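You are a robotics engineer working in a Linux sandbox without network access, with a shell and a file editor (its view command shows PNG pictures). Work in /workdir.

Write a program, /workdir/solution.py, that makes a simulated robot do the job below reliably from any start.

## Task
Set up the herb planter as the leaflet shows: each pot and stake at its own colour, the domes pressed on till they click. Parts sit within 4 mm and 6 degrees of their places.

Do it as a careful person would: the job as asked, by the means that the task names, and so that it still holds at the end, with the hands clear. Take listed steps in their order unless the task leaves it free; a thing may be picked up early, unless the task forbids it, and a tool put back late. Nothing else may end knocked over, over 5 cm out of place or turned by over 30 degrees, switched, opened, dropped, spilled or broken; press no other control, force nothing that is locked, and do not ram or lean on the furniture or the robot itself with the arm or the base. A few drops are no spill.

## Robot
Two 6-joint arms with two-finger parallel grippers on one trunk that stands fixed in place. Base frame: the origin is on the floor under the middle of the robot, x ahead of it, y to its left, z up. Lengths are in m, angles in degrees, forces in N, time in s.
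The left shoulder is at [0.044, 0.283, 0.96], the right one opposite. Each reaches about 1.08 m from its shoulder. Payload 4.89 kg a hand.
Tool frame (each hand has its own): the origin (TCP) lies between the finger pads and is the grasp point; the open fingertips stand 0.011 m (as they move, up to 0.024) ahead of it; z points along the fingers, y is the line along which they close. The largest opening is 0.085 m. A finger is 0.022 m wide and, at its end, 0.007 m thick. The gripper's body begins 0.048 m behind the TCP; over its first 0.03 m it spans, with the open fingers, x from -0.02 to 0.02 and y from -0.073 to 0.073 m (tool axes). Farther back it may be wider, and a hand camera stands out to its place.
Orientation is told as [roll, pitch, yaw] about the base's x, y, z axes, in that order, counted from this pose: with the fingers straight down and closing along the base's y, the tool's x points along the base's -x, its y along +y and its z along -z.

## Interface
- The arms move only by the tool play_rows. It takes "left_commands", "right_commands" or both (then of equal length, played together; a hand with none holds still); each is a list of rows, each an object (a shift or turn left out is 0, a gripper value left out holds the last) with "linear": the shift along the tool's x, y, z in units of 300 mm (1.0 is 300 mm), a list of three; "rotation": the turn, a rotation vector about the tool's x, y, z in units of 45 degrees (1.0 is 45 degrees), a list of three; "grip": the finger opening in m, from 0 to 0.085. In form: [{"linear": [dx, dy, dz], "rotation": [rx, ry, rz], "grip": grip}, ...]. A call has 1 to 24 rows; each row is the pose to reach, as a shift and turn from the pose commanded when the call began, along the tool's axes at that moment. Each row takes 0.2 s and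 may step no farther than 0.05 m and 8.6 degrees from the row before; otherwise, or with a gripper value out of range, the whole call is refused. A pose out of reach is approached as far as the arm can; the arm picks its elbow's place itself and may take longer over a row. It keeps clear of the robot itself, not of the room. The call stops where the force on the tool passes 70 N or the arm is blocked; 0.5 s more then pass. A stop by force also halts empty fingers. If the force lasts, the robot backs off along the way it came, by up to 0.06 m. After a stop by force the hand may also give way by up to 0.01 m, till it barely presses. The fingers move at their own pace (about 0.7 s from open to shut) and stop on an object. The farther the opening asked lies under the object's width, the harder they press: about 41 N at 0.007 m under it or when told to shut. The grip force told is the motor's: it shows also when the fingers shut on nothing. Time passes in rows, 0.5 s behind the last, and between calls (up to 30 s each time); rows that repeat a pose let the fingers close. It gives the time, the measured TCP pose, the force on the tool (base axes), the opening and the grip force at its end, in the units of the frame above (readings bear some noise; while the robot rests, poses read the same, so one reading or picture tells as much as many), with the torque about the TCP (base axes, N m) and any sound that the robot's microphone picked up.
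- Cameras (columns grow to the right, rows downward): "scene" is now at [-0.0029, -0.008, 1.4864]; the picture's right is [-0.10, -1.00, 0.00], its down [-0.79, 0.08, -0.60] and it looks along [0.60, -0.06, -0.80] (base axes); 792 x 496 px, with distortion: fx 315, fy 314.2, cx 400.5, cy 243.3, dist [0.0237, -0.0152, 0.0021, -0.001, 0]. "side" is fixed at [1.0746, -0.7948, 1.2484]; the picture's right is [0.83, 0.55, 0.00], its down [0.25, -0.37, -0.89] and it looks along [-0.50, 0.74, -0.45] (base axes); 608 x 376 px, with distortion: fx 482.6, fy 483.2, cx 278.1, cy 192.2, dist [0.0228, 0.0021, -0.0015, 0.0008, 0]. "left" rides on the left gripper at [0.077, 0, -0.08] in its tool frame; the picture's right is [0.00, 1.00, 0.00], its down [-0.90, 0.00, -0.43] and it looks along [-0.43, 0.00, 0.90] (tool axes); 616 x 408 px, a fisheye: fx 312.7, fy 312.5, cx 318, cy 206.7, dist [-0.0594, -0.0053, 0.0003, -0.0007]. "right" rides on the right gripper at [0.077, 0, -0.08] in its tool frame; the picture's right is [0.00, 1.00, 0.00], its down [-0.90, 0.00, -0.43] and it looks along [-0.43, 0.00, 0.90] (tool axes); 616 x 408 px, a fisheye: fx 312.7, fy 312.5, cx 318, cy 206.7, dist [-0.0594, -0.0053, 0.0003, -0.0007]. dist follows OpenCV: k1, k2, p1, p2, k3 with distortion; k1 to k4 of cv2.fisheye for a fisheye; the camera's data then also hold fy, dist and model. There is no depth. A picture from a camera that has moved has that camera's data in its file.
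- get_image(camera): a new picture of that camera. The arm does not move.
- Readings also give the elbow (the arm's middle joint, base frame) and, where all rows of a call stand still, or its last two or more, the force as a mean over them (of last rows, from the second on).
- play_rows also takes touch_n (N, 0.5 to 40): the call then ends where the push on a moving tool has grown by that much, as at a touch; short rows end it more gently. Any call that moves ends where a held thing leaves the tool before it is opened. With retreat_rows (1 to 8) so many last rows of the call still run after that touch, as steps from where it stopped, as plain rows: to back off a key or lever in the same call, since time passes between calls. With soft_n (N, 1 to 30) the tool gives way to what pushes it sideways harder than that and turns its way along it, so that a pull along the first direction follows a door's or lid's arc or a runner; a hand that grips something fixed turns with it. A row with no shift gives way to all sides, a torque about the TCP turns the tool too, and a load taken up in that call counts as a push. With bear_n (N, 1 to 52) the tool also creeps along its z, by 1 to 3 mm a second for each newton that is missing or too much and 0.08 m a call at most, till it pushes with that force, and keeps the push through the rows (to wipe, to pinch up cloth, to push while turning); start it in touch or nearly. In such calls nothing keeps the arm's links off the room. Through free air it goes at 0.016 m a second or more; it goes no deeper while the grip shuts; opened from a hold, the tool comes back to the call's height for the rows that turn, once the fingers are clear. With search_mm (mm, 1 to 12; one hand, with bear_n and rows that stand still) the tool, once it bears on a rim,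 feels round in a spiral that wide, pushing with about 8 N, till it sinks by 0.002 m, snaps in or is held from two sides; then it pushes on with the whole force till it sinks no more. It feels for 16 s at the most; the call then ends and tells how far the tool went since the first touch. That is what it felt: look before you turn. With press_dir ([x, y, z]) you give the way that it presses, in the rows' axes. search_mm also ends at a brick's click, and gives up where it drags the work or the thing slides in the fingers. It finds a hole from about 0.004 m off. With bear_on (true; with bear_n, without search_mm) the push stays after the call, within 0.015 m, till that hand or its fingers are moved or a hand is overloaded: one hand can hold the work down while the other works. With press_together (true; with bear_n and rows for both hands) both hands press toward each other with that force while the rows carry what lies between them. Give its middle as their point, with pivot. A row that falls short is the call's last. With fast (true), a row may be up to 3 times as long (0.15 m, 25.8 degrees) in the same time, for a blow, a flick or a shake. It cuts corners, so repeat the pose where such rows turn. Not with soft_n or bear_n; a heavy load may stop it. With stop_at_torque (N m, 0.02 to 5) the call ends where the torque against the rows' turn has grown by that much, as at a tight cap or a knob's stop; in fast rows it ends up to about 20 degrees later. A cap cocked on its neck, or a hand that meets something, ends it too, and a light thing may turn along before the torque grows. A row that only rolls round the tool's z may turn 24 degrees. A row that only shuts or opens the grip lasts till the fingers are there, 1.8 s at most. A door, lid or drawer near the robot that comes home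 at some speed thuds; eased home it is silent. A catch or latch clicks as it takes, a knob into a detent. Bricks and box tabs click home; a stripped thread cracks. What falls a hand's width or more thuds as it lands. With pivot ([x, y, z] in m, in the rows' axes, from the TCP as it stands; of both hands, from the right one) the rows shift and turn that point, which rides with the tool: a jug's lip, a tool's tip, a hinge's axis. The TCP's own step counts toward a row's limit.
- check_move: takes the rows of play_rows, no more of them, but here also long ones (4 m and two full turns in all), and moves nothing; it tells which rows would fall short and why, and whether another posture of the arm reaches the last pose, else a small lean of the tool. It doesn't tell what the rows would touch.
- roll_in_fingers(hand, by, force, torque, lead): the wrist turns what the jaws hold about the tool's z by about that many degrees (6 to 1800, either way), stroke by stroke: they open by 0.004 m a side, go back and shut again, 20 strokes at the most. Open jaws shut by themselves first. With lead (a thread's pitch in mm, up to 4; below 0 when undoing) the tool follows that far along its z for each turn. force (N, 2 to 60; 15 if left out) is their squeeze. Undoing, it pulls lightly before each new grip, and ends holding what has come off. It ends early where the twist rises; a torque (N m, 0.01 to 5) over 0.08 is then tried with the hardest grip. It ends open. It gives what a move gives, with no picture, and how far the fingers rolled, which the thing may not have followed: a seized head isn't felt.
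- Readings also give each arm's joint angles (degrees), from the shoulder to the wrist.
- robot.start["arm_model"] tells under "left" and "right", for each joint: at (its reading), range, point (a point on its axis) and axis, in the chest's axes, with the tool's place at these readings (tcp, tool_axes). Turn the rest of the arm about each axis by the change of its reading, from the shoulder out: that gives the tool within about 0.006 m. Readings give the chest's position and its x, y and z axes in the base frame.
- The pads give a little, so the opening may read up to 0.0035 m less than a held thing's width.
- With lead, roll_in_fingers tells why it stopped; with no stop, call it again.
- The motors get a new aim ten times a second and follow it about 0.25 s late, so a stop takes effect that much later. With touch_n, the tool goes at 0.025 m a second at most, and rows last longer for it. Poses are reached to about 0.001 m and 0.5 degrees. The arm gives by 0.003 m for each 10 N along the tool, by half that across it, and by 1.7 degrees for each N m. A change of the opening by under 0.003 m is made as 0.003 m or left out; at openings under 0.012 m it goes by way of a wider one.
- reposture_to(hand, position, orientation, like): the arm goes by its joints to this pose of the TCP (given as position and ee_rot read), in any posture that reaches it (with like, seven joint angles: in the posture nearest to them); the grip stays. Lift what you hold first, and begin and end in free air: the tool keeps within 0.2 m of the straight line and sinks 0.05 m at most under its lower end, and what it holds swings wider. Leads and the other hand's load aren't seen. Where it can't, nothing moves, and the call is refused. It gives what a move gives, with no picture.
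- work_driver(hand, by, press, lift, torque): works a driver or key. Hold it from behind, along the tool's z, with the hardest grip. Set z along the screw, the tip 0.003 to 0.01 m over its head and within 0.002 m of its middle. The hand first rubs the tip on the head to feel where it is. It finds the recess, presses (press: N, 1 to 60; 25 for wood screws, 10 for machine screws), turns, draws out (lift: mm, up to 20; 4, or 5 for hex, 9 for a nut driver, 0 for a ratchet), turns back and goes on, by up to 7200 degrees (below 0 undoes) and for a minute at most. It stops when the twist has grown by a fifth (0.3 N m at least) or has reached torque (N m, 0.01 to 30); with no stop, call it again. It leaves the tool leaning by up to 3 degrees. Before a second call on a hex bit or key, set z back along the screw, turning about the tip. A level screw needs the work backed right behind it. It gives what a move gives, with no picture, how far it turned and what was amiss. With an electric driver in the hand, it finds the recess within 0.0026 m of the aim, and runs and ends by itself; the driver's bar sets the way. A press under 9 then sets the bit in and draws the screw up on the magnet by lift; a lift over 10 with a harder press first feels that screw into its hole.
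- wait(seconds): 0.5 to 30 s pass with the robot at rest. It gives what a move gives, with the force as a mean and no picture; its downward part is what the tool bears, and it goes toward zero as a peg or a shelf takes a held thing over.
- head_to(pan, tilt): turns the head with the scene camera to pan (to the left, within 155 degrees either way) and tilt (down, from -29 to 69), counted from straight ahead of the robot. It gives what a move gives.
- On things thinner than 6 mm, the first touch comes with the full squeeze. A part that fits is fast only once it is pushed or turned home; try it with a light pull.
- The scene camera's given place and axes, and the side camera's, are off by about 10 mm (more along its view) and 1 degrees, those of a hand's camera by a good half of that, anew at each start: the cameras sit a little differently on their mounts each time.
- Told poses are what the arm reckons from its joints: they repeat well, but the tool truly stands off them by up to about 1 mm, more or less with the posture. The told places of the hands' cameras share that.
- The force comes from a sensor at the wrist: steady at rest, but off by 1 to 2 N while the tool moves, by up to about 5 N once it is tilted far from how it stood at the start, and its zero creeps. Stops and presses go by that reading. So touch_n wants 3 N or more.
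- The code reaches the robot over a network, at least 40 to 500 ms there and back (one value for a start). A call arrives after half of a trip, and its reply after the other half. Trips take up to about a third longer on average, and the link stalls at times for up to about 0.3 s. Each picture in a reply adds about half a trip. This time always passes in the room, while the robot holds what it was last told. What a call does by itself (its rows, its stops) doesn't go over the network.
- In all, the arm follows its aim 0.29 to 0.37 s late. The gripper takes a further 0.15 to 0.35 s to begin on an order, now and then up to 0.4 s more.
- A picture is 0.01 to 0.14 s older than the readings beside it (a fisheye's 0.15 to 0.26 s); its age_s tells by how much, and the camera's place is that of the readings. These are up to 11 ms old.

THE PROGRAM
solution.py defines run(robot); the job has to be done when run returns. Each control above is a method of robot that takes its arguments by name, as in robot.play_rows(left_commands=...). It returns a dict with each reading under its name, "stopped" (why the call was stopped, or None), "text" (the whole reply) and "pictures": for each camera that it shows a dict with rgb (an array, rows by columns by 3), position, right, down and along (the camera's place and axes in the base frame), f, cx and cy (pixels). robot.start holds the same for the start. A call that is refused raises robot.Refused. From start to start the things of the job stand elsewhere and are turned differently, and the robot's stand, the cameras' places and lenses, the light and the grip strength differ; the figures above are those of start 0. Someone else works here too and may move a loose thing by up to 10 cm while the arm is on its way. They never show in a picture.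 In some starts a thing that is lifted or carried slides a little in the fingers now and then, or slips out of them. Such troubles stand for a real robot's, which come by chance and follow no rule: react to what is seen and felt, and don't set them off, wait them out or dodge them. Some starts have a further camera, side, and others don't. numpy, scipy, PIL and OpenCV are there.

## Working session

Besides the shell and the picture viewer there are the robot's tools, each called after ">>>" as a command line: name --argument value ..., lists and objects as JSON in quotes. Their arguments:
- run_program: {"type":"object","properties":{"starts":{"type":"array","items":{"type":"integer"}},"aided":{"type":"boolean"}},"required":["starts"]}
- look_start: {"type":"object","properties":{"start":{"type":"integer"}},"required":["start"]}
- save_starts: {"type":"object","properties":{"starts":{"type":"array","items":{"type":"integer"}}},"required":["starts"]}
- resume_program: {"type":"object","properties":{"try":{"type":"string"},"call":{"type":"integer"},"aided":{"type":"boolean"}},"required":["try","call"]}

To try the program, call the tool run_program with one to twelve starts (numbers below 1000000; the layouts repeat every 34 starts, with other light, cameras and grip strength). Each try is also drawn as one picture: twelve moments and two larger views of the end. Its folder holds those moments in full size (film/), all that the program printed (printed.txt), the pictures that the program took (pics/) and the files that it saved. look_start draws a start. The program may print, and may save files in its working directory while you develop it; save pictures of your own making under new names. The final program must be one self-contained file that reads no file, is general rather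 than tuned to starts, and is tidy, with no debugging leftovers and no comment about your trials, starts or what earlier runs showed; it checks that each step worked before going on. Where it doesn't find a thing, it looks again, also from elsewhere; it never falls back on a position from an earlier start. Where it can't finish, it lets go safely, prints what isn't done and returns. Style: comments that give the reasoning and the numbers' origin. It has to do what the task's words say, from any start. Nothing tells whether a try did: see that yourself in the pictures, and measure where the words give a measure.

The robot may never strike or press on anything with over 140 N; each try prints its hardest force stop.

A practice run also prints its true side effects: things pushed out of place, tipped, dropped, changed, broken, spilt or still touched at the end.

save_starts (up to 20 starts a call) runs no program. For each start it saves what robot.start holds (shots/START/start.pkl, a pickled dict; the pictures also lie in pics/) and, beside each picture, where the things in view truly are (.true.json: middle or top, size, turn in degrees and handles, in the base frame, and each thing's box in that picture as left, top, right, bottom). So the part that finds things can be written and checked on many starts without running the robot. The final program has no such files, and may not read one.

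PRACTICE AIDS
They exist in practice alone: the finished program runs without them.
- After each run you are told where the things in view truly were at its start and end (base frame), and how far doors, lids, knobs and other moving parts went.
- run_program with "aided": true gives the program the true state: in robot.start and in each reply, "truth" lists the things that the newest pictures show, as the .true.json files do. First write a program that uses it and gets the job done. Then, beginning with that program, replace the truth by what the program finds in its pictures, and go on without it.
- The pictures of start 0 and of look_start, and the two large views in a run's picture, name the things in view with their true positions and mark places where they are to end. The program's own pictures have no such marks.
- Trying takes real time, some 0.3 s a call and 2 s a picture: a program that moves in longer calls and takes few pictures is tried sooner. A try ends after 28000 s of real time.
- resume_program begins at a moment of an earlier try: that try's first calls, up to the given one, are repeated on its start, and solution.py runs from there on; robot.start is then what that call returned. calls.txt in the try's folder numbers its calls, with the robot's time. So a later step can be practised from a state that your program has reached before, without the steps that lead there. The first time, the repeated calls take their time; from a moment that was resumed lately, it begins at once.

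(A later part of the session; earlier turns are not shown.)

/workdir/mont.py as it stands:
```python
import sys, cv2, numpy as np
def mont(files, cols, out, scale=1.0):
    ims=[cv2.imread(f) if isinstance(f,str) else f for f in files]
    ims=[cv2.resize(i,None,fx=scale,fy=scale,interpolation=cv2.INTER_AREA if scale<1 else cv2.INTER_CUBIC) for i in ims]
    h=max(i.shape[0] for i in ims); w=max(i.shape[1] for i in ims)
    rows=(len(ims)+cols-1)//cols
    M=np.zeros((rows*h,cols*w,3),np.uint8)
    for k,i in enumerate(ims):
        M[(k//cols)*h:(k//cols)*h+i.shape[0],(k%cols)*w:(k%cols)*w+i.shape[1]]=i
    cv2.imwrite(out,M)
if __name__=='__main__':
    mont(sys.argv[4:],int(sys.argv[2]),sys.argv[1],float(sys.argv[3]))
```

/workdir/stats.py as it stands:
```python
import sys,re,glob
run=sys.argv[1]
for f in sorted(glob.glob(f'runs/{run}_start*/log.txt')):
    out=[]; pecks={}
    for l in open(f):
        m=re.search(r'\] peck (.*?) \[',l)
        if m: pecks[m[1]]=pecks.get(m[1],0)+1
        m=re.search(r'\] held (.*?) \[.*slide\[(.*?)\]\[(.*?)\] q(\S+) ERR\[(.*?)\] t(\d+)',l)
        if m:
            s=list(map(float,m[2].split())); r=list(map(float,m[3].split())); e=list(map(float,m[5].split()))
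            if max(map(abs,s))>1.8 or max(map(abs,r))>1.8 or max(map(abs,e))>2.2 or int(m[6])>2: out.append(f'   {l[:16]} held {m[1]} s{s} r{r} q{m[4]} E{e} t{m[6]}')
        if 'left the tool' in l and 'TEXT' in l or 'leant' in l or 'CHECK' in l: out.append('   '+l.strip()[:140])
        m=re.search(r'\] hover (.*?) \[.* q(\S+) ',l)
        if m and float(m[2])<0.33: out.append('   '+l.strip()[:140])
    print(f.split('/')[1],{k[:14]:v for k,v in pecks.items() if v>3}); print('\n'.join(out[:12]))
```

>>> run_program --starts '[0,5,6,9,11,29,12,13,14,15,16,28]' --aided true

```text
start 0: the program ran to its end; ended at 801 s after 432 calls; force stops 0; side effects: none; picture: runs/023_start0/film.png
truly, at the start (base frame, m): pot deck middle [0.539, -0.161, 0.773], turned -45.0 degrees; basil seedling pot middle [0.441, 0.054, 0.786], turned -45.0 degrees; basil stake middle [0.542, 0.209, 0.779], turned -45.0 degrees; dill seedling pot middle [0.318, 0.049, 0.786], turned -45.0 degrees; dill stake middle [0.474, 0.141, 0.779], turned -45.0 degrees; thyme seedling pot middle [0.407, 0.168, 0.786], turned -11.0 degrees; thyme stake middle [0.576, 0.243, 0.779], turned -45.0 degrees; cress seedling pot middle [0.377, -0.009, 0.786], turned -45.0 degrees; cress stake middle [0.508, 0.175, 0.779], turned -45.0 degrees; water gauge middle [0.825, -0.189, 0.795], turned -45.0 degrees; lamp mast middle [0.912, -0.205, 0.766], turned -45.0 degrees; grow lamp middle [0.744, 0.043, 0.768], turned -45.0 degrees; clear dome middle [0.777, -0.258, 0.774], turned -54.0 degrees; clear dome middle [0.769, -0.405, 0.774], turned -169.0 degrees; clear dome middle [0.813, -0.318, 0.774], turned -45.0 degrees; clear dome middle [0.699, -0.303, 0.774], turned -55.0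 degrees
truly, at the end (base frame, m): pot deck middle [0.634, -0.066, 0.821], turned -45.0 degrees; basil seedling pot middle [0.563, 0.016, 0.816], turned -59.0 degrees; basil stake middle [0.534, -0.013, 0.815], turned -45.0 degrees; dill seedling pot middle [0.608, -0.029, 0.816], turned -110.0 degrees; dill stake middle [0.579, -0.058, 0.815], turned -45.0 degrees; thyme seedling pot middle [0.671, -0.092, 0.816], turned -75.0 degrees; thyme stake middle [0.642, -0.121, 0.815], turned -45.0 degrees; cress seedling pot middle [0.716, -0.136, 0.816], turned -89.0 degrees; cress stake middle [0.687, -0.166, 0.815], turned -45.0 degrees; water gauge middle [0.713, -0.186, 0.806], turned -70.0 degrees; lamp mast middle [0.677, -0.023, 0.881], turned 135.0 degrees; grow lamp middle [0.653, -0.046, 0.967], turned -45.0 degrees; clear dome middle [0.716, -0.136, 0.845], turned -59.0 degrees; clear dome middle [0.563, 0.016, 0.845], turned -143.0 degrees; clear dome middle [0.671, -0.092, 0.845], turned -38.0 degrees; clear dome middle [0.608, -0.029, 0.845], turned -58.0 degrees
The planter is set up.
real 2169s cpu 87s shots 85

start 5: the program ran to its end; ended at 736 s after 391 calls; force stops 0; side effects: none; picture: runs/023_start5/film.png
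truly, at the start (base frame, m): pot deck middle [0.575, -0.125, 0.773], turned -45.0 degrees; basil seedling pot middle [0.508, 0.113, 0.786], turned -138.0 degrees; basil stake middle [0.577, 0.245, 0.779], turned -45.0 degrees; dill seedling pot middle [0.354, 0.085, 0.786], turned -45.0 degrees; dill stake middle [0.509, 0.177, 0.779], turned -45.0 degrees; thyme seedling pot middle [0.415, 0.177, 0.786], turned -131.0 degrees; thyme stake middle [0.611, 0.278, 0.779], turned -45.0 degrees; cress seedling pot middle [0.385, 0.013, 0.786], turned 138.0 degrees; cress stake middle [0.543, 0.211, 0.779], turned -45.0 degrees; water gauge middle [0.861, -0.154, 0.795], turned -45.0 degrees; lamp mast middle [0.947, -0.17, 0.766], turned -45.0 degrees; grow lamp middle [0.779, 0.079, 0.768], turned -45.0 degrees; clear dome middle [0.806, -0.193, 0.774], turned 130.0 degrees; clear dome middle [0.78, -0.426, 0.769], turned -2.0 degrees; clear dome middle [0.836, -0.36, 0.772], turned 108.0 degrees; clear dome middle [0.737, -0.287, 0.774], turned -94.0 degrees
truly, at the end (base frame, m): pot deck middle [0.668, -0.032, 0.821], turned -45.0 degrees; basil seedling pot middle [0.598, 0.051, 0.816], turned -143.0 degrees; basil stake middle [0.569, 0.022, 0.815], turned -45.0 degrees; dill seedling pot middle [0.643, 0.007, 0.816], turned -110.0 degrees; dill stake middle [0.613, -0.023, 0.815], turned -45.0 degrees; thyme seedling pot middle [0.706, -0.059, 0.816], turned 163.0 degrees; thyme stake middle [0.676, -0.086, 0.815], turned -44.0 degrees; cress seedling pot middle [0.75, -0.103, 0.816], turned 94.0 degrees; cress stake middle [0.721, -0.131, 0.815], turned -44.0 degrees; water gauge middle [0.748, -0.152, 0.806], turned 69.0 degrees; lamp mast middle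 [0.713, 0.012, 0.881], turned 135.0 degrees; grow lamp middle [0.689, -0.012, 0.967], turned -45.0 degrees; clear dome middle [0.706, -0.059, 0.845], turned 148.0 degrees; clear dome middle [0.598, 0.051, 0.845], turned 74.0 degrees; clear dome middle [0.643, 0.007, 0.845], turned 107.0 degrees; clear dome middle [0.75, -0.103, 0.845], turned -110.0 degrees
The planter is set up.
real 1923s cpu 84s shots 79

start 6: the program ran to its end; ended at 1080 s after 504 calls; force stops 0; side effects: none; picture: runs/023_start6/film.png
truly, at the start (base frame, m): pot deck middle [0.575, -0.125, 0.773], turned -45.0 degrees; basil seedling pot middle [0.48, 0.073, 0.786], turned 59.0 degrees; basil stake middle [0.577, 0.245, 0.779], turned -45.0 degrees; dill seedling pot middle [0.371, 0.102, 0.786], turned -139.0 degrees; dill stake middle [0.509, 0.177, 0.779], turned -45.0 degrees; thyme seedling pot middle [0.422, 0.187, 0.786], turned 108.0 degrees; thyme stake middle [0.611, 0.279, 0.779], turned -45.0 degrees; cress seedling pot middle [0.412, 0.026, 0.786], turned -45.0 degrees; cress stake middle [0.543, 0.211, 0.779], turned -45.0 degrees; water gauge middle [0.861, -0.153, 0.795], turned -45.0 degrees; lamp mast middle [0.948, -0.17, 0.766], turned -45.0 degrees; grow lamp middle [0.779, 0.079, 0.768], turned -45.0 degrees; clear dome middle [0.79, -0.224, 0.774], turned -45.0 degrees; clear dome middle [0.786, -0.396, 0.771], turned -31.0 degrees; clear dome middle [0.849, -0.283, 0.774], turned -45.0 degrees; clear dome middle [0.715, -0.317, 0.774], turned -77.0 degrees
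truly, at the end (base frame, m): pot deck middle [0.669, -0.031, 0.821], turned -45.0 degrees; basil seedling pot middle [0.598, 0.051, 0.816], turned 73.0 degrees; basil stake middle [0.569, 0.022, 0.815], turned -45.0 degrees; dill seedling pot middle [0.642, 0.007, 0.816], turned 156.0 degrees; dill stake middle [0.614, -0.023, 0.815], turned -45.0 degrees; thyme seedling pot middle [0.707, -0.058, 0.816], turned 42.0 degrees; thyme stake middle [0.677, -0.086, 0.815], turned -45.0 degrees; cress seedling pot middle [0.751, -0.102, 0.816], turned -89.0 degrees; cress stake middle [0.722, -0.131, 0.815], turned -45.0 degrees; water gauge middle [0.748, -0.151, 0.806], turned -28.0 degrees; lamp mast middle [0.712, 0.012, 0.881], turned 135.0 degrees; grow lamp middle [0.689, -0.011, 0.967], turned -45.0 degrees; clear dome middle [0.707, -0.058, 0.845], turned -36.0 degrees; clear dome middle [0.598, 0.051, 0.845], turned 5.0 degrees; clear dome middle [0.751, -0.102, 0.845], turned -49.0 degrees; clear dome middle [0.642, 0.007, 0.845], turned -82.0 degrees
The planter is set up.
real 2867s cpu 87s shots 91

start 9: the program ran to its end; ended at 736 s after 349 calls; force stops 0; side effects: none; picture: runs/023_start9/film.png
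truly, at the start (base frame, m): pot deck middle [0.595, 0.218, 0.773], turned 0.0 degrees; basil seedling pot middle [0.369, 0.308, 0.786], turned -66.0 degrees; basil stake middle [0.335, 0.481, 0.779], turned 0.0 degrees; dill seedling pot middle [0.279, 0.213, 0.786], turned 114.0 degrees; dill stake middle [0.335, 0.385, 0.779], turned 0.0 degrees; thyme seedling pot middle [0.269, 0.305, 0.786], turned -123.0 degrees; thyme stake middle [0.335, 0.529, 0.779], turned 0.0 degrees; cress seedling pot middle [0.369, 0.181, 0.786], turned -4.0 degrees; cress stake middle [0.335, 0.433, 0.779], turned 0.0 degrees; water gauge middle [0.817, 0.4, 0.795], turned 0.0 degrees; lamp mast middle [0.89, 0.45, 0.766], turned 0.0 degrees; grow lamp middle [0.608, 0.51, 0.768], turned -178.0 degrees; clear dome middle [0.817, 0.3, 0.774], turned 0.0 degrees; clear dome middle [0.962, 0.165, 0.769], turned 59.0 degrees; clear dome middle [0.9, 0.3, 0.774], turned 0.0 degrees; clear dome middle [0.83, 0.222, 0.774], turned 107.0 degrees
truly, at the end (base frame, m): pot deck middle [0.596, 0.35, 0.821], turned 0.0 degrees; basil seedling pot middle [0.488, 0.357, 0.816], turned -55.0 degrees; basil stake middle [0.335, 0.481, 0.779], turned 0.0 degrees; dill seedling pot middle [0.551, 0.357, 0.816], turned 144.0 degrees; dill stake middle [0.335, 0.385, 0.779], turned 0.0 degrees; thyme seedling pot middle [0.641, 0.357, 0.816], turned -133.0 degrees; thyme stake middle [0.335, 0.529, 0.779], turned 0.0 degrees; cress seedling pot middle [0.425, 0.257, 0.776], turned -18.0 degrees; cress stake middle [0.335, 0.433, 0.779], turned 0.0 degrees; water gauge middle [0.817, 0.4, 0.795], turned 0.0 degrees; lamp mast middle [0.89, 0.45, 0.766], turned 0.0 degrees; grow lamp middle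 [0.608, 0.51, 0.768], turned -178.0 degrees; clear dome middle [0.817, 0.3, 0.774], turned 0.0 degrees; clear dome middle [0.962, 0.165, 0.769], turned 59.0 degrees; clear dome middle [0.9, 0.3, 0.774], turned 0.0 degrees; clear dome middle [0.83, 0.222, 0.774], turned 107.0 degrees
the part slipped out of the fingers
no grasp reaches the red pot
no grasp reaches the red pot
no grasp reaches the red pot
no grasp reaches the red pot
no grasp reaches the red pot
no grasp reaches the red pot
no grasp reaches the red pot
no grasp reaches the red pot
no grasp reaches the red pot
no grasp reaches the red pot
no grasp reaches the red pot
no grasp reaches the red pot
giving up on the red pot
Not done: red pot, dome for the green pot, dome for the yellow pot, dome for the purple pot, dome for the red pot, green stake, yellow stake, purple stake, red stake, gauge, mast, lamp
real 1651s cpu 152s shots 91

start 11: the program ran to its end; ended at 997 s after 496 calls; force stops 0; side effects: none; picture: runs/023_start11/film.png
truly, at the start (base frame, m): pot deck middle [0.61, -0.09, 0.773], turned -45.0 degrees; basil seedling pot middle [0.511, 0.125, 0.786], turned -45.0 degrees; basil stake middle [0.612, 0.28, 0.779], turned -45.0 degrees; dill seedling pot middle [0.369, 0.124, 0.786], turned -157.0 degrees; dill stake middle [0.545, 0.212, 0.779], turned -45.0 degrees; thyme seedling pot middle [0.479, 0.194, 0.786], turned -51.0 degrees; thyme stake middle [0.646, 0.314, 0.779], turned -45.0 degrees; cress seedling pot middle [0.448, 0.061, 0.786], turned -45.0 degrees; cress stake middle [0.578, 0.246, 0.779], turned -45.0 degrees; water gauge middle [0.896, -0.118, 0.795], turned -45.0 degrees; lamp mast middle [0.983, -0.135, 0.766], turned -45.0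 degrees; grow lamp middle [0.805, 0.129, 0.768], turned 141.0 degrees; clear dome middle [0.825, -0.189, 0.774], turned -45.0 degrees; clear dome middle [0.782, -0.36, 0.772], turned -8.0 degrees; clear dome middle [0.909, -0.267, 0.774], turned 40.0 degrees; clear dome middle [0.762, -0.253, 0.774], turned -45.0 degrees
truly, at the end (base frame, m): pot deck middle [0.704, 0.004, 0.821], turned -45.0 degrees; basil seedling pot middle [0.633, 0.087, 0.816], turned -50.0 degrees; basil stake middle [0.604, 0.057, 0.815], turned -45.0 degrees; dill seedling pot middle [0.678, 0.042, 0.816], turned 138.0 degrees; dill stake middle [0.65, 0.012, 0.815], turned -45.0 degrees; thyme seedling pot middle [0.742, -0.022, 0.816], turned -114.0 degrees; thyme stake middle [0.713, -0.051, 0.815], turned -45.0 degrees; cress seedling pot middle [0.787, -0.067, 0.816], turned -90.0 degrees; cress stake middle [0.757, -0.095, 0.815], turned -45.0 degrees; water gauge middle [0.784, -0.115, 0.806], turned 40.0 degrees; lamp mast middle [0.748, 0.047, 0.881], turned 135.0 degrees; grow lamp middle [0.724, 0.024, 0.967], turned -45.0 degrees; clear dome middle [0.742, -0.022, 0.845], turned -41.0 degrees; clear dome middle [0.633, 0.087, 0.845], turned 21.0 degrees; clear dome middle [0.678, 0.042, 0.845], turned 34.0 degrees; clear dome middle [0.787, -0.067, 0.845], turned -61.0 degrees
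no grasp reaches the purple pot
no grasp reaches the purple pot
no grasp reaches the dome for the yellow pot
The planter is set up.
real 2517s cpu 131s shots 103

start 29: the program ran to its end; ended at 783 s after 396 calls; force stops 0; side effects: none; picture: runs/023_start29/film.png
truly, at the start (base frame, m): pot deck middle [0.575, -0.125, 0.773], turned -45.0 degrees; basil seedling pot middle [0.476, 0.09, 0.786], turned -45.0 degrees; basil stake middle [0.577, 0.245, 0.779], turned -45.0 degrees; dill seedling pot middle [0.354, 0.085, 0.786], turned -45.0 degrees; dill stake middle [0.509, 0.177, 0.779], turned -45.0 degrees; thyme seedling pot middle [0.417, 0.148, 0.786], turned -45.0 degrees; thyme stake middle [0.611, 0.278, 0.779], turned -45.0 degrees; cress seedling pot middle [0.412, 0.026, 0.786], turned -45.0 degrees; cress stake middle [0.543, 0.211, 0.779], turned -45.0 degrees; water gauge middle [0.861, -0.154, 0.795], turned -45.0 degrees; lamp mast middle [0.947, -0.17, 0.766], turned -45.0 degrees; grow lamp middle [0.732, 0.15, 0.768], turned -49.0 degrees; clear dome middle [0.79, -0.224, 0.774], turned -45.0 degrees; clear dome middle [0.805, -0.334, 0.774], turned -40.0 degrees; clear dome middle [0.848, -0.283, 0.774], turned -45.0 degrees; clear dome middle [0.686, -0.342, 0.77], turned 82.0 degrees
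truly, at the end (base frame, m): pot deck middle [0.669, -0.031, 0.821], turned -45.0 degrees; basil seedling pot middle [0.598, 0.051, 0.816], turned -51.0 degrees; basil stake middle [0.569, 0.022, 0.815], turned -45.0 degrees; dill seedling pot middle [0.642, 0.007, 0.816], turned -102.0 degrees; dill stake middle [0.614, -0.023, 0.815], turned -45.0 degrees; thyme seedling pot middle [0.706, -0.058, 0.816], turned -111.0 degrees; thyme stake middle [0.677, -0.087, 0.815], turned -45.0 degrees; cress seedling pot middle [0.751, -0.102, 0.816], turned -80.0 degrees; cress stake middle [0.721, -0.131, 0.815], turned -45.0 degrees; water gauge middle [0.748, -0.151, 0.806], turned 70.0 degrees; lamp mast middle [0.712, 0.012, 0.881], turned 135.0 degrees; grow lamp middle [0.689, -0.011, 0.967], turned -45.0 degrees; clear dome middle [0.751, -0.102, 0.845], turned -48.0 degrees; clear dome middle [0.706, -0.058, 0.845], turned -44.0 degrees; clear dome middle [0.642, 0.007, 0.845], turned -60.0 degrees; clear dome middle [0.598, 0.051, 0.845], turned 135.0 degrees
The planter is set up.
real 2021s cpu 85s shots 82

start 12: the program ran to its end; ended at 779 s after 397 calls; force stops 0; side effects: none; picture: runs/023_start12/film.png
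truly, at the start (base frame, m): pot deck middle [0.575, -0.125, 0.773], turned -45.0 degrees; basil seedling pot middle [0.484, 0.117, 0.786], turned -155.0 degrees; basil stake middle [0.577, 0.245, 0.779], turned -45.0 degrees; dill seedling pot middle [0.342, 0.064, 0.786], turned 74.0 degrees; dill stake middle [0.509, 0.177, 0.779], turned -45.0 degrees; thyme seedling pot middle [0.447, 0.197, 0.786], turned -127.0 degrees; thyme stake middle [0.611, 0.279, 0.779], turned -45.0 degrees; cress seedling pot middle [0.401, 0.005, 0.786], turned -131.0 degrees; cress stake middle [0.543, 0.211, 0.779], turned -45.0 degrees; water gauge middle [0.861, -0.153, 0.795], turned -45.0 degrees; lamp mast middle [0.948, -0.17, 0.766], turned -45.0 degrees; grow lamp middle [0.779, 0.079, 0.768], turned -45.0 degrees; clear dome middle [0.79, -0.224, 0.774], turned -45.0 degrees; clear dome middle [0.812, -0.421, 0.763], turned 28.0 degrees; clear dome middle [0.849, -0.283, 0.774], turned -45.0 degrees; clear dome middle [0.779, -0.314, 0.774], turned -116.0 degrees
truly, at the end (base frame, m): pot deck middle [0.669, -0.031, 0.821], turned -45.0 degrees; basil seedling pot middle [0.598, 0.051, 0.816], turned -156.0 degrees; basil stake middle [0.569, 0.022, 0.815], turned -45.0 degrees; dill seedling pot middle [0.642, 0.007, 0.816], turned 10.0 degrees; dill stake middle [0.614, -0.022, 0.815], turned -45.0 degrees; thyme seedling pot middle [0.706, -0.058, 0.816], turned 168.0 degrees; thyme stake middle [0.677, -0.086, 0.815], turned -46.0 degrees; cress seedling pot middle [0.751, -0.102, 0.816], turned -177.0 degrees; cress stake middle [0.722, -0.131, 0.815], turned -45.0 degrees; water gauge middle [0.748, -0.151, 0.806], turned 70.0 degrees; lamp mast middle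 [0.713, 0.012, 0.881], turned 135.0 degrees; grow lamp middle [0.689, -0.011, 0.967], turned -45.0 degrees; clear dome middle [0.706, -0.058, 0.845], turned -41.0 degrees; clear dome middle [0.598, 0.051, 0.845], turned 62.0 degrees; clear dome middle [0.642, 0.007, 0.845], turned -48.0 degrees; clear dome middle [0.751, -0.102, 0.845], turned -132.0 degrees
The planter is set up.
real 2027s cpu 83s shots 83

start 13: the program ran to its end; ended at 724 s after 404 calls; force stops 0; side effects: none; picture: runs/023_start13/film.png
truly, at the start (base frame, m): pot deck middle [0.595, 0.268, 0.773], turned 0.0 degrees; basil seedling pot middle [0.361, 0.315, 0.786], turned -118.0 degrees; basil stake middle [0.335, 0.531, 0.779], turned 0.0 degrees; dill seedling pot middle [0.269, 0.281, 0.786], turned -22.0 degrees; dill stake middle [0.335, 0.435, 0.779], turned 0.0 degrees; thyme seedling pot middle [0.269, 0.412, 0.786], turned 104.0 degrees; thyme stake middle [0.335, 0.579, 0.779], turned 0.0 degrees; cress seedling pot middle [0.375, 0.23, 0.786], turned -131.0 degrees; cress stake middle [0.335, 0.483, 0.779], turned 0.0 degrees; water gauge middle [0.817, 0.45, 0.795], turned 0.0 degrees; lamp mast middle [0.89, 0.5, 0.766], turned 0.0 degrees; grow lamp middle [0.595, 0.556, 0.768], turned 0.0 degrees; clear dome middle [0.817, 0.35, 0.774], turned 0.0 degrees; clear dome middle [0.957, 0.266, 0.769], turned -101.0 degrees; clear dome middle [0.91, 0.358, 0.774], turned 91.0 degrees; clear dome middle [0.83, 0.219, 0.774], turned 173.0 degrees
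truly, at the end (base frame, m): pot deck middle [0.596, 0.401, 0.821], turned 0.0 degrees; basil seedling pot middle [0.488, 0.409, 0.816], turned -108.0 degrees; basil stake middle [0.487, 0.368, 0.815], turned 0.0 degrees; dill seedling pot middle [0.55, 0.409, 0.816], turned 14.0 degrees; dill stake middle [0.551, 0.368, 0.815], turned 0.0 degrees; thyme seedling pot middle [0.64, 0.409, 0.816], turned 137.0 degrees; thyme stake middle [0.641, 0.368, 0.815], turned 0.0 degrees; cress seedling pot middle [0.704, 0.408, 0.816], turned -99.0 degrees; cress stake middle [0.704, 0.368, 0.815], turned 0.0 degrees; water gauge middle [0.737, 0.373, 0.806], turned -71.0 degrees; lamp mast middle [0.595, 0.463, 0.881], turned -180.0 degrees; grow lamp middle [0.596, 0.429, 0.967], turned 0.0 degrees; clear dome middle [0.488, 0.409, 0.845], turned 11.0 degrees; clear dome middle [0.64, 0.409, 0.845], turned -91.0 degrees; clear dome middle [0.704, 0.408, 0.845], turned 111.0 degrees; clear dome middle [0.55, 0.409, 0.845], turned -175.0 degrees
The planter is set up.
real 1866s cpu 86s shots 82

start 14: the program ran to its end; ended at 867 s after 421 calls; force stops 0; side effects: none; picture: runs/023_start14/film.png
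truly, at the start (base frame, m): pot deck middle [0.575, -0.125, 0.773], turned -45.0 degrees; basil seedling pot middle [0.462, 0.096, 0.786], turned 38.0 degrees; basil stake middle [0.577, 0.245, 0.779], turned -45.0 degrees; dill seedling pot middle [0.354, 0.085, 0.786], turned -45.0 degrees; dill stake middle [0.509, 0.177, 0.779], turned -45.0 degrees; thyme seedling pot middle [0.417, 0.148, 0.786], turned -45.0 degrees; thyme stake middle [0.611, 0.278, 0.779], turned -45.0 degrees; cress seedling pot middle [0.412, 0.026, 0.786], turned -45.0 degrees; cress stake middle [0.543, 0.211, 0.779], turned -45.0 degrees; water gauge middle [0.861, -0.154, 0.795], turned -45.0 degrees; lamp mast middle [0.947, -0.17, 0.766], turned -45.0 degrees; grow lamp middle [0.752, 0.127, 0.768], turned -43.0 degrees; clear dome middle [0.782, -0.232, 0.774], turned 23.0 degrees; clear dome middle [0.843, -0.41, 0.763], turned -1.0 degrees; clear dome middle [0.804, -0.329, 0.774], turned -60.0 degrees; clear dome middle [0.694, -0.312, 0.774], turned 97.0 degrees
truly, at the end (base frame, m): pot deck middle [0.668, -0.032, 0.821], turned -45.0 degrees; basil seedling pot middle [0.596, 0.05, 0.816], turned -6.0 degrees; basil stake middle [0.568, 0.021, 0.815], turned -45.0 degrees; dill seedling pot middle [0.642, 0.006, 0.816], turned -111.0 degrees; dill stake middle [0.613, -0.023, 0.815], turned -45.0 degrees; thyme seedling pot middle [0.706, -0.058, 0.816], turned -110.0 degrees; thyme stake middle [0.677, -0.087, 0.815], turned -45.0 degrees; cress seedling pot middle [0.75, -0.102, 0.816], turned -89.0 degrees; cress stake middle [0.722, -0.131, 0.815], turned -44.0 degrees; water gauge middle [0.748, -0.15, 0.806], turned 71.0 degrees; lamp mast middle [0.712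, 0.012, 0.881], turned 135.0 degrees; grow lamp middle [0.689, -0.011, 0.967], turned -45.0 degrees; clear dome middle [0.706, -0.058, 0.845], turned 28.0 degrees; clear dome middle [0.75, -0.102, 0.845], turned 4.0 degrees; clear dome middle [0.642, 0.006, 0.845], turned -75.0 degrees; clear dome middle [0.596, 0.05, 0.845], turned 121.0 degrees
The planter is set up.
real 2108s cpu 84s shots 84

start 15: the program ran to its end; ended at 1136 s after 520 calls; force stops 0; side effects: none; picture: runs/023_start15/film.png
truly, at the start (base frame, m): pot deck middle [0.575, -0.125, 0.773], turned -45.0 degrees; basil seedling pot middle [0.497, 0.111, 0.786], turned 44.0 degrees; basil stake middle [0.577, 0.245, 0.779], turned -45.0 degrees; dill seedling pot middle [0.337, 0.047, 0.786], turned 39.0 degrees; dill stake middle [0.509, 0.177, 0.779], turned -45.0 degrees; thyme seedling pot middle [0.396, 0.154, 0.786], turned -72.0 degrees; thyme stake middle [0.611, 0.278, 0.779], turned -45.0 degrees; cress seedling pot middle [0.412, 0.026, 0.786], turned -45.0 degrees; cress stake middle [0.543, 0.211, 0.779], turned -45.0 degrees; water gauge middle [0.861, -0.154, 0.795], turned -45.0 degrees; lamp mast middle [0.947, -0.17, 0.766], turned -45.0 degrees; grow lamp middle [0.779, 0.079, 0.768], turned -45.0 degrees; clear dome middle [0.79, -0.224, 0.774], turned -45.0 degrees; clear dome middle [0.767, -0.408, 0.77], turned -48.0 degrees; clear dome middle [0.848, -0.283, 0.774], turned -45.0 degrees; clear dome middle [0.706, -0.316, 0.774], turned 162.0 degrees
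truly, at the end (base frame, m): pot deck middle [0.669, -0.032, 0.821], turned -45.0 degrees; basil seedling pot middle [0.599, 0.05, 0.816], turned -5.0 degrees; basil stake middle [0.569, 0.022, 0.815], turned -45.0 degrees; dill seedling pot middle [0.643, 0.006, 0.816], turned -169.0 degrees; dill stake middle [0.614, -0.023, 0.815], turned -45.0 degrees; thyme seedling pot middle [0.707, -0.058, 0.816], turned -139.0 degrees; thyme stake middle [0.677, -0.088, 0.815], turned -45.0 degrees; cress seedling pot middle [0.751, -0.103, 0.816], turned -90.0 degrees; cress stake middle [0.721, -0.132, 0.815], turned -45.0 degrees; water gauge middle [0.748, -0.152, 0.806], turned 71.0 degrees; lamp mast middle [0.713, 0.012, 0.881], turned 135.0 degrees; grow lamp middle [0.689, -0.011, 0.967], turned -45.0 degrees; clear dome middle [0.751, -0.103, 0.845], turned -51.0 degrees; clear dome middle [0.599, 0.05, 0.845], turned -16.0 degrees; clear dome middle [0.707, -0.058, 0.845], turned -50.0 degrees; clear dome middle [0.643, 0.006, 0.845], turned 157.0 degrees
the part slipped out of the fingers
the part slipped out of the fingers
no grasp reaches the red pot
The planter is set up.
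real 2607s cpu 142s shots 109

start 16: the program ran to its end; ended at 753 s after 392 calls; force stops 0; side effects: none; picture: runs/023_start16/film.png
truly, at the start (base frame, m): pot deck middle [0.575, -0.125, 0.773], turned -45.0 degrees; basil seedling pot middle [0.475, 0.059, 0.786], turned -140.0 degrees; basil stake middle [0.577, 0.245, 0.779], turned -45.0 degrees; dill seedling pot middle [0.354, 0.085, 0.786], turned -45.0 degrees; dill stake middle [0.509, 0.177, 0.779], turned -45.0 degrees; thyme seedling pot middle [0.417, 0.148, 0.786], turned -45.0 degrees; thyme stake middle [0.611, 0.278, 0.779], turned -45.0 degrees; cress seedling pot middle [0.412, 0.026, 0.786], turned -45.0 degrees; cress stake middle [0.543, 0.211, 0.779], turned -45.0 degrees; water gauge middle [0.861, -0.154, 0.795], turned -45.0 degrees; lamp mast middle [0.947, -0.17, 0.766], turned -45.0 degrees; grow lamp middle [0.779, 0.079, 0.768], turned -45.0 degrees; clear dome middle [0.79, -0.224, 0.774], turned -45.0 degrees; clear dome middle [0.739, -0.398, 0.77], turned 55.0 degrees; clear dome middle [0.863, -0.293, 0.774], turned 125.0 degrees; clear dome middle [0.726, -0.288, 0.774], turned -45.0 degrees
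truly, at the end (base frame, m): pot deck middle [0.669, -0.032, 0.821], turned -45.0 degrees; basil seedling pot middle [0.599, 0.051, 0.816], turned -144.0 degrees; basil stake middle [0.57, 0.021, 0.815], turned -45.0 degrees; dill seedling pot middle [0.644, 0.006, 0.816], turned -111.0 degrees; dill stake middle [0.614, -0.024, 0.815], turned -45.0 degrees; thyme seedling pot middle [0.707, -0.058, 0.816], turned -110.0 degrees; thyme stake middle [0.678, -0.087, 0.815], turned -45.0 degrees; cress seedling pot middle [0.751, -0.103, 0.816], turned -91.0 degrees; cress stake middle [0.722, -0.132, 0.815], turned -45.0 degrees; water gauge middle [0.749, -0.152, 0.806], turned 70.0 degrees; lamp mast middle [0.712, 0.012, 0.881], turned 135.0 degrees; grow lamp middle [0.689, -0.011, 0.967], turned -45.0 degrees; clear dome middle [0.751, -0.103, 0.845], turned -50.0 degrees; clear dome middle [0.599, 0.051, 0.845], turned 111.0 degrees; clear dome middle [0.644, 0.006, 0.845], turned 110.0 degrees; clear dome middle [0.707, -0.058, 0.845], turned -51.0 degrees
The planter is set up.
real 2022s cpu 83s shots 80

start 28: the program ran to its end; ended at 778 s after 421 calls; force stops 0; side effects: none; picture: runs/023_start28/film.png
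truly, at the start (base frame, m): pot deck middle [0.595, 0.268, 0.773], turned 0.0 degrees; basil seedling pot middle [0.379, 0.32, 0.786], turned -36.0 degrees; basil stake middle [0.335, 0.531, 0.779], turned 0.0 degrees; dill seedling pot middle [0.29, 0.26, 0.786], turned 0.0 degrees; dill stake middle [0.335, 0.435, 0.779], turned 0.0 degrees; thyme seedling pot middle [0.288, 0.383, 0.786], turned 4.0 degrees; thyme stake middle [0.335, 0.579, 0.779], turned 0.0 degrees; cress seedling pot middle [0.363, 0.216, 0.786], turned -63.0 degrees; cress stake middle [0.335, 0.483, 0.779], turned 0.0 degrees; water gauge middle [0.817, 0.45, 0.795], turned 0.0 degrees; lamp mast middle [0.89, 0.5, 0.766], turned 0.0 degrees; grow lamp middle [0.595, 0.557, 0.768], turned 0.0 degrees; clear dome middle [0.821, 0.325, 0.774], turned -11.0 degrees; clear dome middle [0.929, 0.241, 0.774], turned 92.0 degrees; clear dome middle [0.9, 0.35, 0.774], turned 0.0 degrees; clear dome middle [0.803, 0.238, 0.774], turned -28.0 degrees
truly, at the end (base frame, m): pot deck middle [0.595, 0.401, 0.821], turned 0.0 degrees; basil seedling pot middle [0.487, 0.408, 0.816], turned -27.0 degrees; basil stake middle [0.487, 0.368, 0.815], turned 0.0 degrees; dill seedling pot middle [0.55, 0.409, 0.816], turned 21.0 degrees; dill stake middle [0.55, 0.368, 0.815], turned 0.0 degrees; thyme seedling pot middle [0.641, 0.409, 0.816], turned 17.0 degrees; thyme stake middle [0.64, 0.368, 0.815], turned 0.0 degrees; cress seedling pot middle [0.703, 0.409, 0.816], turned -44.0 degrees; cress stake middle [0.703, 0.368, 0.815], turned 1.0 degrees; water gauge middle [0.736, 0.373, 0.806], turned -22.0 degrees; lamp mast middle [0.595, 0.463, 0.881], turned -180.0 degrees; grow lamp middle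 [0.595, 0.429, 0.967], turned 0.0 degrees; clear dome middle [0.703, 0.409, 0.845], turned -3.0 degrees; clear dome middle [0.55, 0.409, 0.845], turned 136.0 degrees; clear dome middle [0.641, 0.409, 0.845], turned -21.0 degrees; clear dome middle [0.487, 0.408, 0.845], turned 31.0 degrees
The planter is set up.
real 2033s cpu 87s shots 84
```

```bash
cd /workdir && cp -r src old/src_023 && cp solution.py old/solution_023.py && grep -v candidate runs/023_start9/log.txt | grep -n -A22 "gripped red pot" | cut -c1-220 | head -60; grep -c . runs/023_start9/log.txt; tail -3 runs/023_start9/log.txt | cut -c1-900
```

```text
462
[346 726s p90] PRINT giving up on the red pot
[348 736s p90] PRINT Not done: red pot, dome for the green pot, dome for the yellow pot, dome for the purple pot, dome for the red pot, green stake, yellow stake, purple stake, red stake, gauge, mast, lamp
[348 736s p90] END [('pot deck', [0, 132, 821], 0), ('basil seedling pot', [-108, 139, 816], 0), ('basil stake', [-260, 264, 779], 0), ('dill seedling pot', [-45, 139, 816], 0), ('dill stake', [-260, 168, 779], 0), ('thyme seedling pot', [45, 139, 816], 0), ('thyme stake', [-260, 312, 779], 0), ('cress seedling pot', [-171, 40, 776], 76), ('cress stake', [-260, 216, 779], 0), ('water gauge', [222, 181, 795], 0), ('lamp mast', [295, 230, 766], 90), ('grow lamp', [13, 292, 768], 0), ('clear dome', [221, 81, 774], 0), ('clear dome', [365, -55, 769], 13), ('clear dome', [304, 80, 774], 0), ('clear dome', [234, 3, 774], 0)]
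```

```bash
cd /workdir && python stats.py 023 2>&1 | tail -40; cat dev.py | head -80
```

```text
023_start0 {'yellow stake': 8, 'red stake': 4}
   [205 403s p46] hover dome for the purple pot [304.3  80.2 749.2] t0.6 y43.4 q0.25 sh0.50 L57 [24]  ERR[-0.0  0.2 -1.3] t0 y-0
023_start11 {}

023_start12 {}

023_start13 {'yellow stake': 5}

023_start14 {'green stake': 4}

023_start15 {}
   [109 235s p28] TEXT ['heard: thud', 'stopped in row 6 (right hand): the held thing left the tool; the commanded pose is now the measured one
   [176 396s p41] TEXT ['stopped in row 11 (right hand): the held thing left the tool; the commanded pose is now the measured one']
   [193 444s p46] hover yellow pot [-187.2   24.9  767.6] t75.7 y-144.8 q0.17 sh0.37 L77 [17]  ERR[-0.4 -0.1  0.2] t76 y25
023_start16 {}

023_start28 {'green stake': 5}

023_start29 {}

023_start5 {}

023_start6 {'lamp': 29}

023_start9 {}
   [132 275s p32] TEXT ['stopped in row 7 (left hand): the held thing left the tool; the commanded pose is now the measured one']
import glob,pickle,json,time,os
src=''.join(open(f).read() for f in sorted(glob.glob('/workdir/src/[a-y]_*.py')))
exec(compile(src,'sol','exec'))
from mont import mont
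np.set_printoptions(suppress=True,precision=2,linewidth=170)
class FA:
    def __init__(s,m=None): s.mount=np.eye(4) if m is None else m
def draw(v,shape,T,others=(),zoom=4,pad=14,size=None,lines=True):
    b,pl=outline(v,shape,T,others); c=v.project(apply(T,shape.points))
    ok=v.inside(c); c=c[ok] if ok.any() else np.array([[300,200.]])
    lo=np.maximum(c.min(0)-pad,0).astype(int); hi=np.minimum(c.max(0)+pad,v.rgb.shape[1::-1]).astype(int)
    if size: zoom=size/max(hi-lo)
    im=cv2.resize(v.rgb[lo[1]:hi[1],lo[0]:hi[0],::-1].clip(0,255).astype(np.uint8),None,fx=zoom,fy=zoom,interpolation=cv2.INTER_CUBIC)
    if lines:
        for m,a,q in zip(b[:,0],b[:,1],pl):
            p=((v.project(apply(T,[m-a*.2,m+a*.2]))-lo+.5)*zoom-.5)*16
            cv2.line(im,tuple(p[0].astype(int)),tuple(p[1].astype(int)),(255,255,0) if q else (255,0,255),1,cv2.LINE_AA,4)
    return im
K2=shift(575,-125,0)@turn(Z,-45)
def show(T,K=K2):
    L=inv(K)@T; return f'{L[:3,3]} r{rotvec(L)}'
A2={'left':FA(),'right':FA()}
def L(n,run='005_start2',h=None,op=85):
    d=pickle.load(open(f'runs/{run}/{n}.pkl','rb'))
    h=h or ('right' if n[:4] in('calR','gaug','mast','dome') else 'left')
    v=View(d['pic'],A2[h],op); v.name=n; return v
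if os.path.exists('/workdir/m2.pkl'):
    for h,m in pickle.load(open('/workdir/m2.pkl','rb')).items(): A2[h].mount=m

def load(run):
    d=pickle.load(open(f'/workdir/runs/{run}/dev.pkl','rb'))
    d['arms']={h:FA(m) for h,m in d['mounts'].items()}
    class VS:
        def __getitem__(s,i):
            if isinstance(i,(list,range,tuple)): return [s[k] for k in i]
            sh=d['shots'][i]; p=dict(sh['pic']); p['rgb']=cv2.imread(f'/workdir/runs/{run}/'+sh['file'])[...,::-1]
            v=View(p,d['arms'].get(sh['camera']),sh.get('opening',85)); v.index=i; v.tool=sh.get('tool'); return v
    d['v']=VS()
    return d
def tile(ims,name='v/a.png',cols=4):
    H=max(i.shape[0] for i in ims)+4;W=max(i.shape[1] for i in ims)+4;n=len(ims);out=np.zeros(((n+cols-1)//cols*H,cols*W,3),np.uint8)
    for k,i in enumerate(ims): out[k//cols*H:k//cols*H+i.shape[0],k%cols*W:k%cols*W+i.shape[1]]=i
    cv2.imwrite(name,out)
def truths(d):
    T={}
    for sh in d['shots'][:22]:
        for t in sh['truth'] or []: T[(t['name'],tuple(t['centre']))]=t
    return list(T.values())
NAMES = {'green': 'basil', 'yellow': 'dill', 'purple': 'thyme', 'red': 'cress'}
def terr(part,T,tr,K):
    n=part.name.split()
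    key = 'clear dome' if n[0] == 'dome' else {'deck': 'pot deck', 'gauge': 'water gauge', 'mast': 'lamp mast', 'lamp': 'grow lamp', 'tank': 'none'}.get(n[0]) or NAMES[n[0]] + (' seedling pot' if n[1] == 'pot' else ' stake')
    c = apply(T, {'pot': (0, 0, 35), 'deck': (0, 0, 4)}.get(n[-1] if n[0] != 'dome' else '', part.shape.centre))
    m=[x for x in tr if x['name']==key]
    if not m: return np.zeros(3),None
    x=min(m,key=lambda x:norm(np.multiply(x['centre'],1e3)-c))
    return K[:3,:3].T@(c-np.multiply(x['centre'],1e3)),x
def fakejob(d):
    class R: start=d['start']
    j=Job(R)
    for a in j.arms: a.mount=d['mounts'][a.side]
    return j
```

```bash
cd /workdir && grep -v candidate runs/023_start9/log.txt | grep -E "red pot|MOVED|TEXT|CHECK" | cut -c1-200 | head -30
```

```text
[89 170s p24] found dome for the red pot [220.4  84.0 749.5] t5.5 y1.1 q0.37 sh0.32 L108 [50 23 38]  ERR[ 0.8  1.7 -1.1] t0 y-0
[99 219s p25] MOVED pot deck [ -1.0  -0.0 773.0] -> [  1.0 131.0 847.0] t1 y-0
[104 227s p26] MOVED pot deck [  1.0 131.0 847.0] -> [  0.0 132.0 821.0] t0 y-0
[117 250s p29] MOVED basil seedling pot [-227.0   91.0  786.0] -> [-108.0  138.0  868.0] t0 y-55
[123 261s p30] MOVED basil seedling pot [-108.0  138.0  868.0] -> [-108.0  139.0  816.0] t0 y-55
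[132 275s p32] TEXT ['stopped in row 7 (left hand): the held thing left the tool; the commanded pose is now the measured one']
[137 282s p32] MOVED cress seedling pot [-228.0  -36.0  786.0] -> [-171.0   40.0  776.0] t76 y-18
[147 302s p36] found red pot [-184.8    9.1  766.0] t76.0 y145.7 q0.35 sh0.47 L209 [45  0 30 43]  ERR[ 0.7  0.1 -1.5] t76 y-18
[157 349s p37] MOVED dill seedling pot [-317.0   -3.0  786.0] -> [-47.0 139.0 865.0] t1 y144
[162 359s p38] MOVED dill seedling pot [-47.0 139.0 865.0] -> [-45.0 139.0 816.0] t0 y144
[172 377s p40] MOVED thyme seedling pot [-327.0   89.0  786.0] -> [ 45.0 140.0 868.0] t1 y-134
[179 389s p41] MOVED thyme seedling pot [ 45.0 140.0 868.0] -> [ 45.0 139.0 816.0] t0 y-133
[179 389s p42] PRINT no grasp reaches the red pot
[179 389s p42] trouble red pot
[192 412s p46] stock red pot [-184.6    9.7  766.1] t75.3 y144.1 q0.39 sh0.50 L215 [14 40 56 42]  ERR[ 1.0  0.6 -1.1] t76 y-18
[192 412s p46] PRINT no grasp reaches the red pot
[192 412s p46] trouble red pot
[206 442s p50] stock red pot [-184.4    9.8  765.7] t75.4 y144.6 q0.37 sh0.49 L214 [10 46 29 51]  ERR[ 1.1  0.7 -1.4] t76 y-18
[206 442s p50] PRINT no grasp reaches the red pot
[206 442s p50] trouble red pot
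[220 470s p54] stock red pot [-184.6    9.7  766.5] t75.5 y144.8 q0.38 sh0.49 L212 [14 43 58 37]  ERR[ 1.1  0.6 -0.7] t76 y-18
[220 470s p54] PRINT no grasp reaches the red pot
[220 470s p54] trouble red pot
[234 500s p58] stock red pot [-184.6    9.7  766.2] t75.4 y144.5 q0.36 sh0.48 L215 [12 35 51 41]  ERR[ 1.0  0.6 -0.9] t76 y-18
[234 500s p58] PRINT no grasp reaches the red pot
[234 500s p58] trouble red pot
[248 527s p62] stock red pot [-184.7    9.8  766.1] t75.4 y144.4 q0.40 sh0.51 L215 [15 63 43 41]  ERR[ 0.9  0.7 -1.1] t76 y-18
[248 527s p62] PRINT no grasp reaches the red pot
[248 527s p62] trouble red pot
[262 555s p66] stock red pot [-184.7    9.7  766.5] t75.3 y147.8 q0.37 sh0.49 L216 [18 42 36 55]  ERR[ 0.8  0.6 -0.6] t76 y-18
```

```bash
cd /workdir && grep -v candidate runs/023_start11/log.txt | grep -E "purple pot|dome for the yellow|MOVED|CHECK|PRINT" | grep -v "dome for the purple" | cut -c1-200 | head -50
```

```text
[86 151s p24] found purple pot [-291.6  108.9  751.1] t0.5 y43.1 q0.56 sh0.54 L152 [69 48 47]  ERR[-0.3 -0.1  0.1] t0 y-6
[86 151s p24] found dome for the yellow pot [338.1  83.4 750.6] t0.3 y46.3 q0.55 sh0.44 L117 [65 52 36]  ERR[-0.4 -0.3  0.1] t0 y85
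[96 197s p25] MOVED pot deck [  1.0  -1.0 773.0] -> [  3.0 132.0 847.0] t1 y-0
[101 205s p26] MOVED pot deck [  3.0 132.0 847.0] -> [  2.0 132.0 821.0] t0 y-0
[111 221s p28] MOVED basil seedling pot [-220.0   83.0  786.0] -> [-105.0  140.0  865.0] t0 y-5
[116 230s p29] MOVED basil seedling pot [-105.0  140.0  865.0] -> [-105.0  141.0  816.0] t0 y-5
[126 247s p31] MOVED dill seedling pot [-321.0  -18.0  786.0] -> [-42.0 141.0 864.0] t0 y183
[133 259s p32] MOVED dill seedling pot [-42.0 141.0 864.0] -> [-42.0 140.0 816.0] t0 y183
[133 259s p33] plan purple pot cost 0.9 right [-292.0  109.3  814.7] r[-1.0 -0.0 93.0] -> [ 46.8 139.5 844.0] r[-0.0  0.0 30.0] 
[136 264s p34] hover purple pot [-291.5  108.4  751.1] t1.0 y42.7 q0.66 sh0.63 L77 [66]  ERR[-0.3 -0.3  0.1] t0 y-6
[136 264s p34] hover2 purple pot [-291.5  108.6  751.1] t0.9 y42.7 q0.59 sh0.58 L229 [66 68 47 47]  ERR[-0.3 -0.2  0.0] t0 y-6
[140 271s p34] gripped purple pot [-292.4  109.4  815.0] r[-1.0  0.0 93.0] F [-0.4  0.2  0.1] op 43.2 
[143 278s p34] MOVED thyme seedling pot [-292.0  109.0  786.0] -> [ 47.0 139.0 864.0] t1 y-69
[143 278s p35] held purple pot [ 46.9 138.0 829.0] t0.3 y29.8 q0.44 sh0.43 L72 [44] slide[ 0.5 -0.2 -0.1][-0.0  0.2  0.0] s0.43/0.44 high None ERR[-0.3 -0.9  0.0] t1 y-69
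[145 283s p35] peck purple pot [0.0 0.0] [-0.4 -0.1  1.2] F [-0.4 -0.2  0.0] op 43.2 
[148 287s p35] MOVED thyme seedling pot [ 47.0 139.0 864.0] -> [ 47.0 140.0 816.0] t0 y-69
[148 287s p36] check purple pot [ 46.6 139.2 780.9] t1.1 y29.8 q0.67 sh0.68 L60 [67] off[-0.5  0.1  0.3][ 0.0  0.9 -0.0] ERR[-0.2 -0.8 -0.1] t0 y-69
[159 306s p37] MOVED cress seedling pot [-220.0   -7.0  786.0] -> [110.0 141.0 866.0] t1 y-45
[164 315s p38] MOVED cress seedling pot [110.0 141.0 866.0] -> [110.0 139.0 816.0] t0 y-45
[175 336s p40] MOVED clear dome [313.0 -72.0 772.0] -> [-105.0  140.0  888.0] t1 y66
[180 344s p41] MOVED clear dome [-105.0  140.0  888.0] -> [-106.0  141.0  846.0] t0 y66
[185 353s p42] plan dome for the yellow pot cost 1.2 right [337.9  83.3 786.7] r[-0.0 -0.0 46.0] -> [-43.1 138.9 857.3] r[-0.0  0.0 40.0] 
[188 359s p43] hover dome for the yellow pot [337.7  83.0 751.8] t0.7 y46.3 q0.65 sh0.58 L58 [65]  ERR[-0.9 -0.8  1.3] t0 y85
[188 359s p43] hover2 dome for the yellow pot [337.9  83.2 751.1] t0.5 y46.4 q0.57 sh0.49 L175 [63 64 51 35]  ERR[-0.6 -0.5  0.6] t0 y85
[192 367s p43] gripped dome for the yellow pot [337.9  83.2 788.1] r[ 0.0 -0.0 46.0] F [-0.3  0.0 -0.5] op 49.6 SNAP
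[196 374s p43] MOVED clear dome [-106.0  141.0  846.0] -> [-43.0 140.0 887.0] t1 y78
[196 374s p44] held dome for the yellow pot [-43.8 138.5 863.4] t0.5 y39.5 q0.47 sh0.44 L58 [46] slide[1.0 0.0 1.0][ 0.0  0.0 -0.0] s0.44/0.46 high None ERR[-0.5 -0.9 -0.1] t1 y78
[198 378s p44] peck dome for the yellow pot [0.0 0.0] [-0.3 -0.1  1.1] F [-0.5 -0.3  0.6] op 50.7 
[201 382s p44] MOVED clear dome [-43.0 140.0 887.0] -> [-106.0  141.0  845.0] t0 y66
[201 382s p44] MOVED clear dome [338.0  84.0 774.0] -> [-43.0 140.0 846.0] t0 y79
[201 382s p45] check dome for the yellow pot [-43.4 139.4 822.6] t0.2 y39.6 q0.67 sh0.62 L58 [66] off[-0.1  0.0  0.9][ 0.3 -0.4 -0.0] ERR[-0.2 -0.3  0.1] t0 y79
[204 387s p45] pressed dome for the yellow pot [-42.7 139.5 893.0] r[-0.0  0.0 45.0] F [-0.1 -0.3  0.6] op 0.0  4
[205 390s p45] pressed dome for the yellow pot [-43.1 140.1 892.3] r[ 0.0 -0.0 45.0] F [-3.4 -2.0 30.1] op 0.0  30
[206 393s p45] pressed dome for the yellow pot [-42.7 140.2 891.4] r[ 1.0 -0.0 45.0] F [-7.2 -4.1 50.9] op 0.0 SNAP 52
[217 413s p46] MOVED clear dome [-43.0 140.0 846.0] -> [ 47.0 140.0 888.0] t1 y4
[217 413s p46] MOVED clear dome [-106.0  141.0  845.0] -> [-44.0 140.0 845.0] t0 y79
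[222 420s p47] MOVED clear dome [ 47.0 140.0 888.0] -> [ 47.0 140.0 846.0] t0 y3
[222 420s p47] MOVED clear dome [224.0  80.0 774.0] -> [-107.0  141.0  845.0] t0 y66
[237 447s p49] MOVED clear dome [ 47.0 140.0 846.0] -> [110.0 140.0 888.0] t1 y-15
[243 456s p50] MOVED clear dome [110.0 140.0 888.0] -> [ 47.0 140.0 845.0] t0 y4
[243 456s p50] MOVED clear dome [-44.0 140.0 845.0] -> [111.0 140.0 846.0] t0 y-16
[251 468s p51] MOVED clear dome [111.0 140.0 846.0] -> [-43.0 141.0 845.0] t0 y79
[251 468s p51] MOVED clear dome [224.0 -10.0 774.0] -> [111.0 140.0 845.0] t0 y-16
[258 482s p52] MOVED basil stake [-257.0  264.0  779.0] -> [-106.0  100.0  859.0] t0 y1
[263 488s p53] MOVED basil stake [-106.0  100.0  859.0] -> [-106.0  100.0  853.0] t1 y1
[275 504s p54] MOVED basil stake [-106.0  100.0  853.0] -> [-107.0   99.0  815.0] t0 y1
[285 521s p56] MOVED dill stake [-257.0  168.0  779.0] -> [-43.0  99.0 857.0] t1 y-0
[289 526s p57] MOVED dill stake [-43.0  99.0 857.0] -> [-43.0  99.0 853.0] t1 y-0
[297 537s p58] MOVED dill stake [-43.0  99.0 853.0] -> [-42.0 100.0 815.0] t0 y-0
[308 562s p60] MOVED thyme stake [-257.0  312.0  779.0] -> [ 47.0  98.0 858.0] t1 y-0
```

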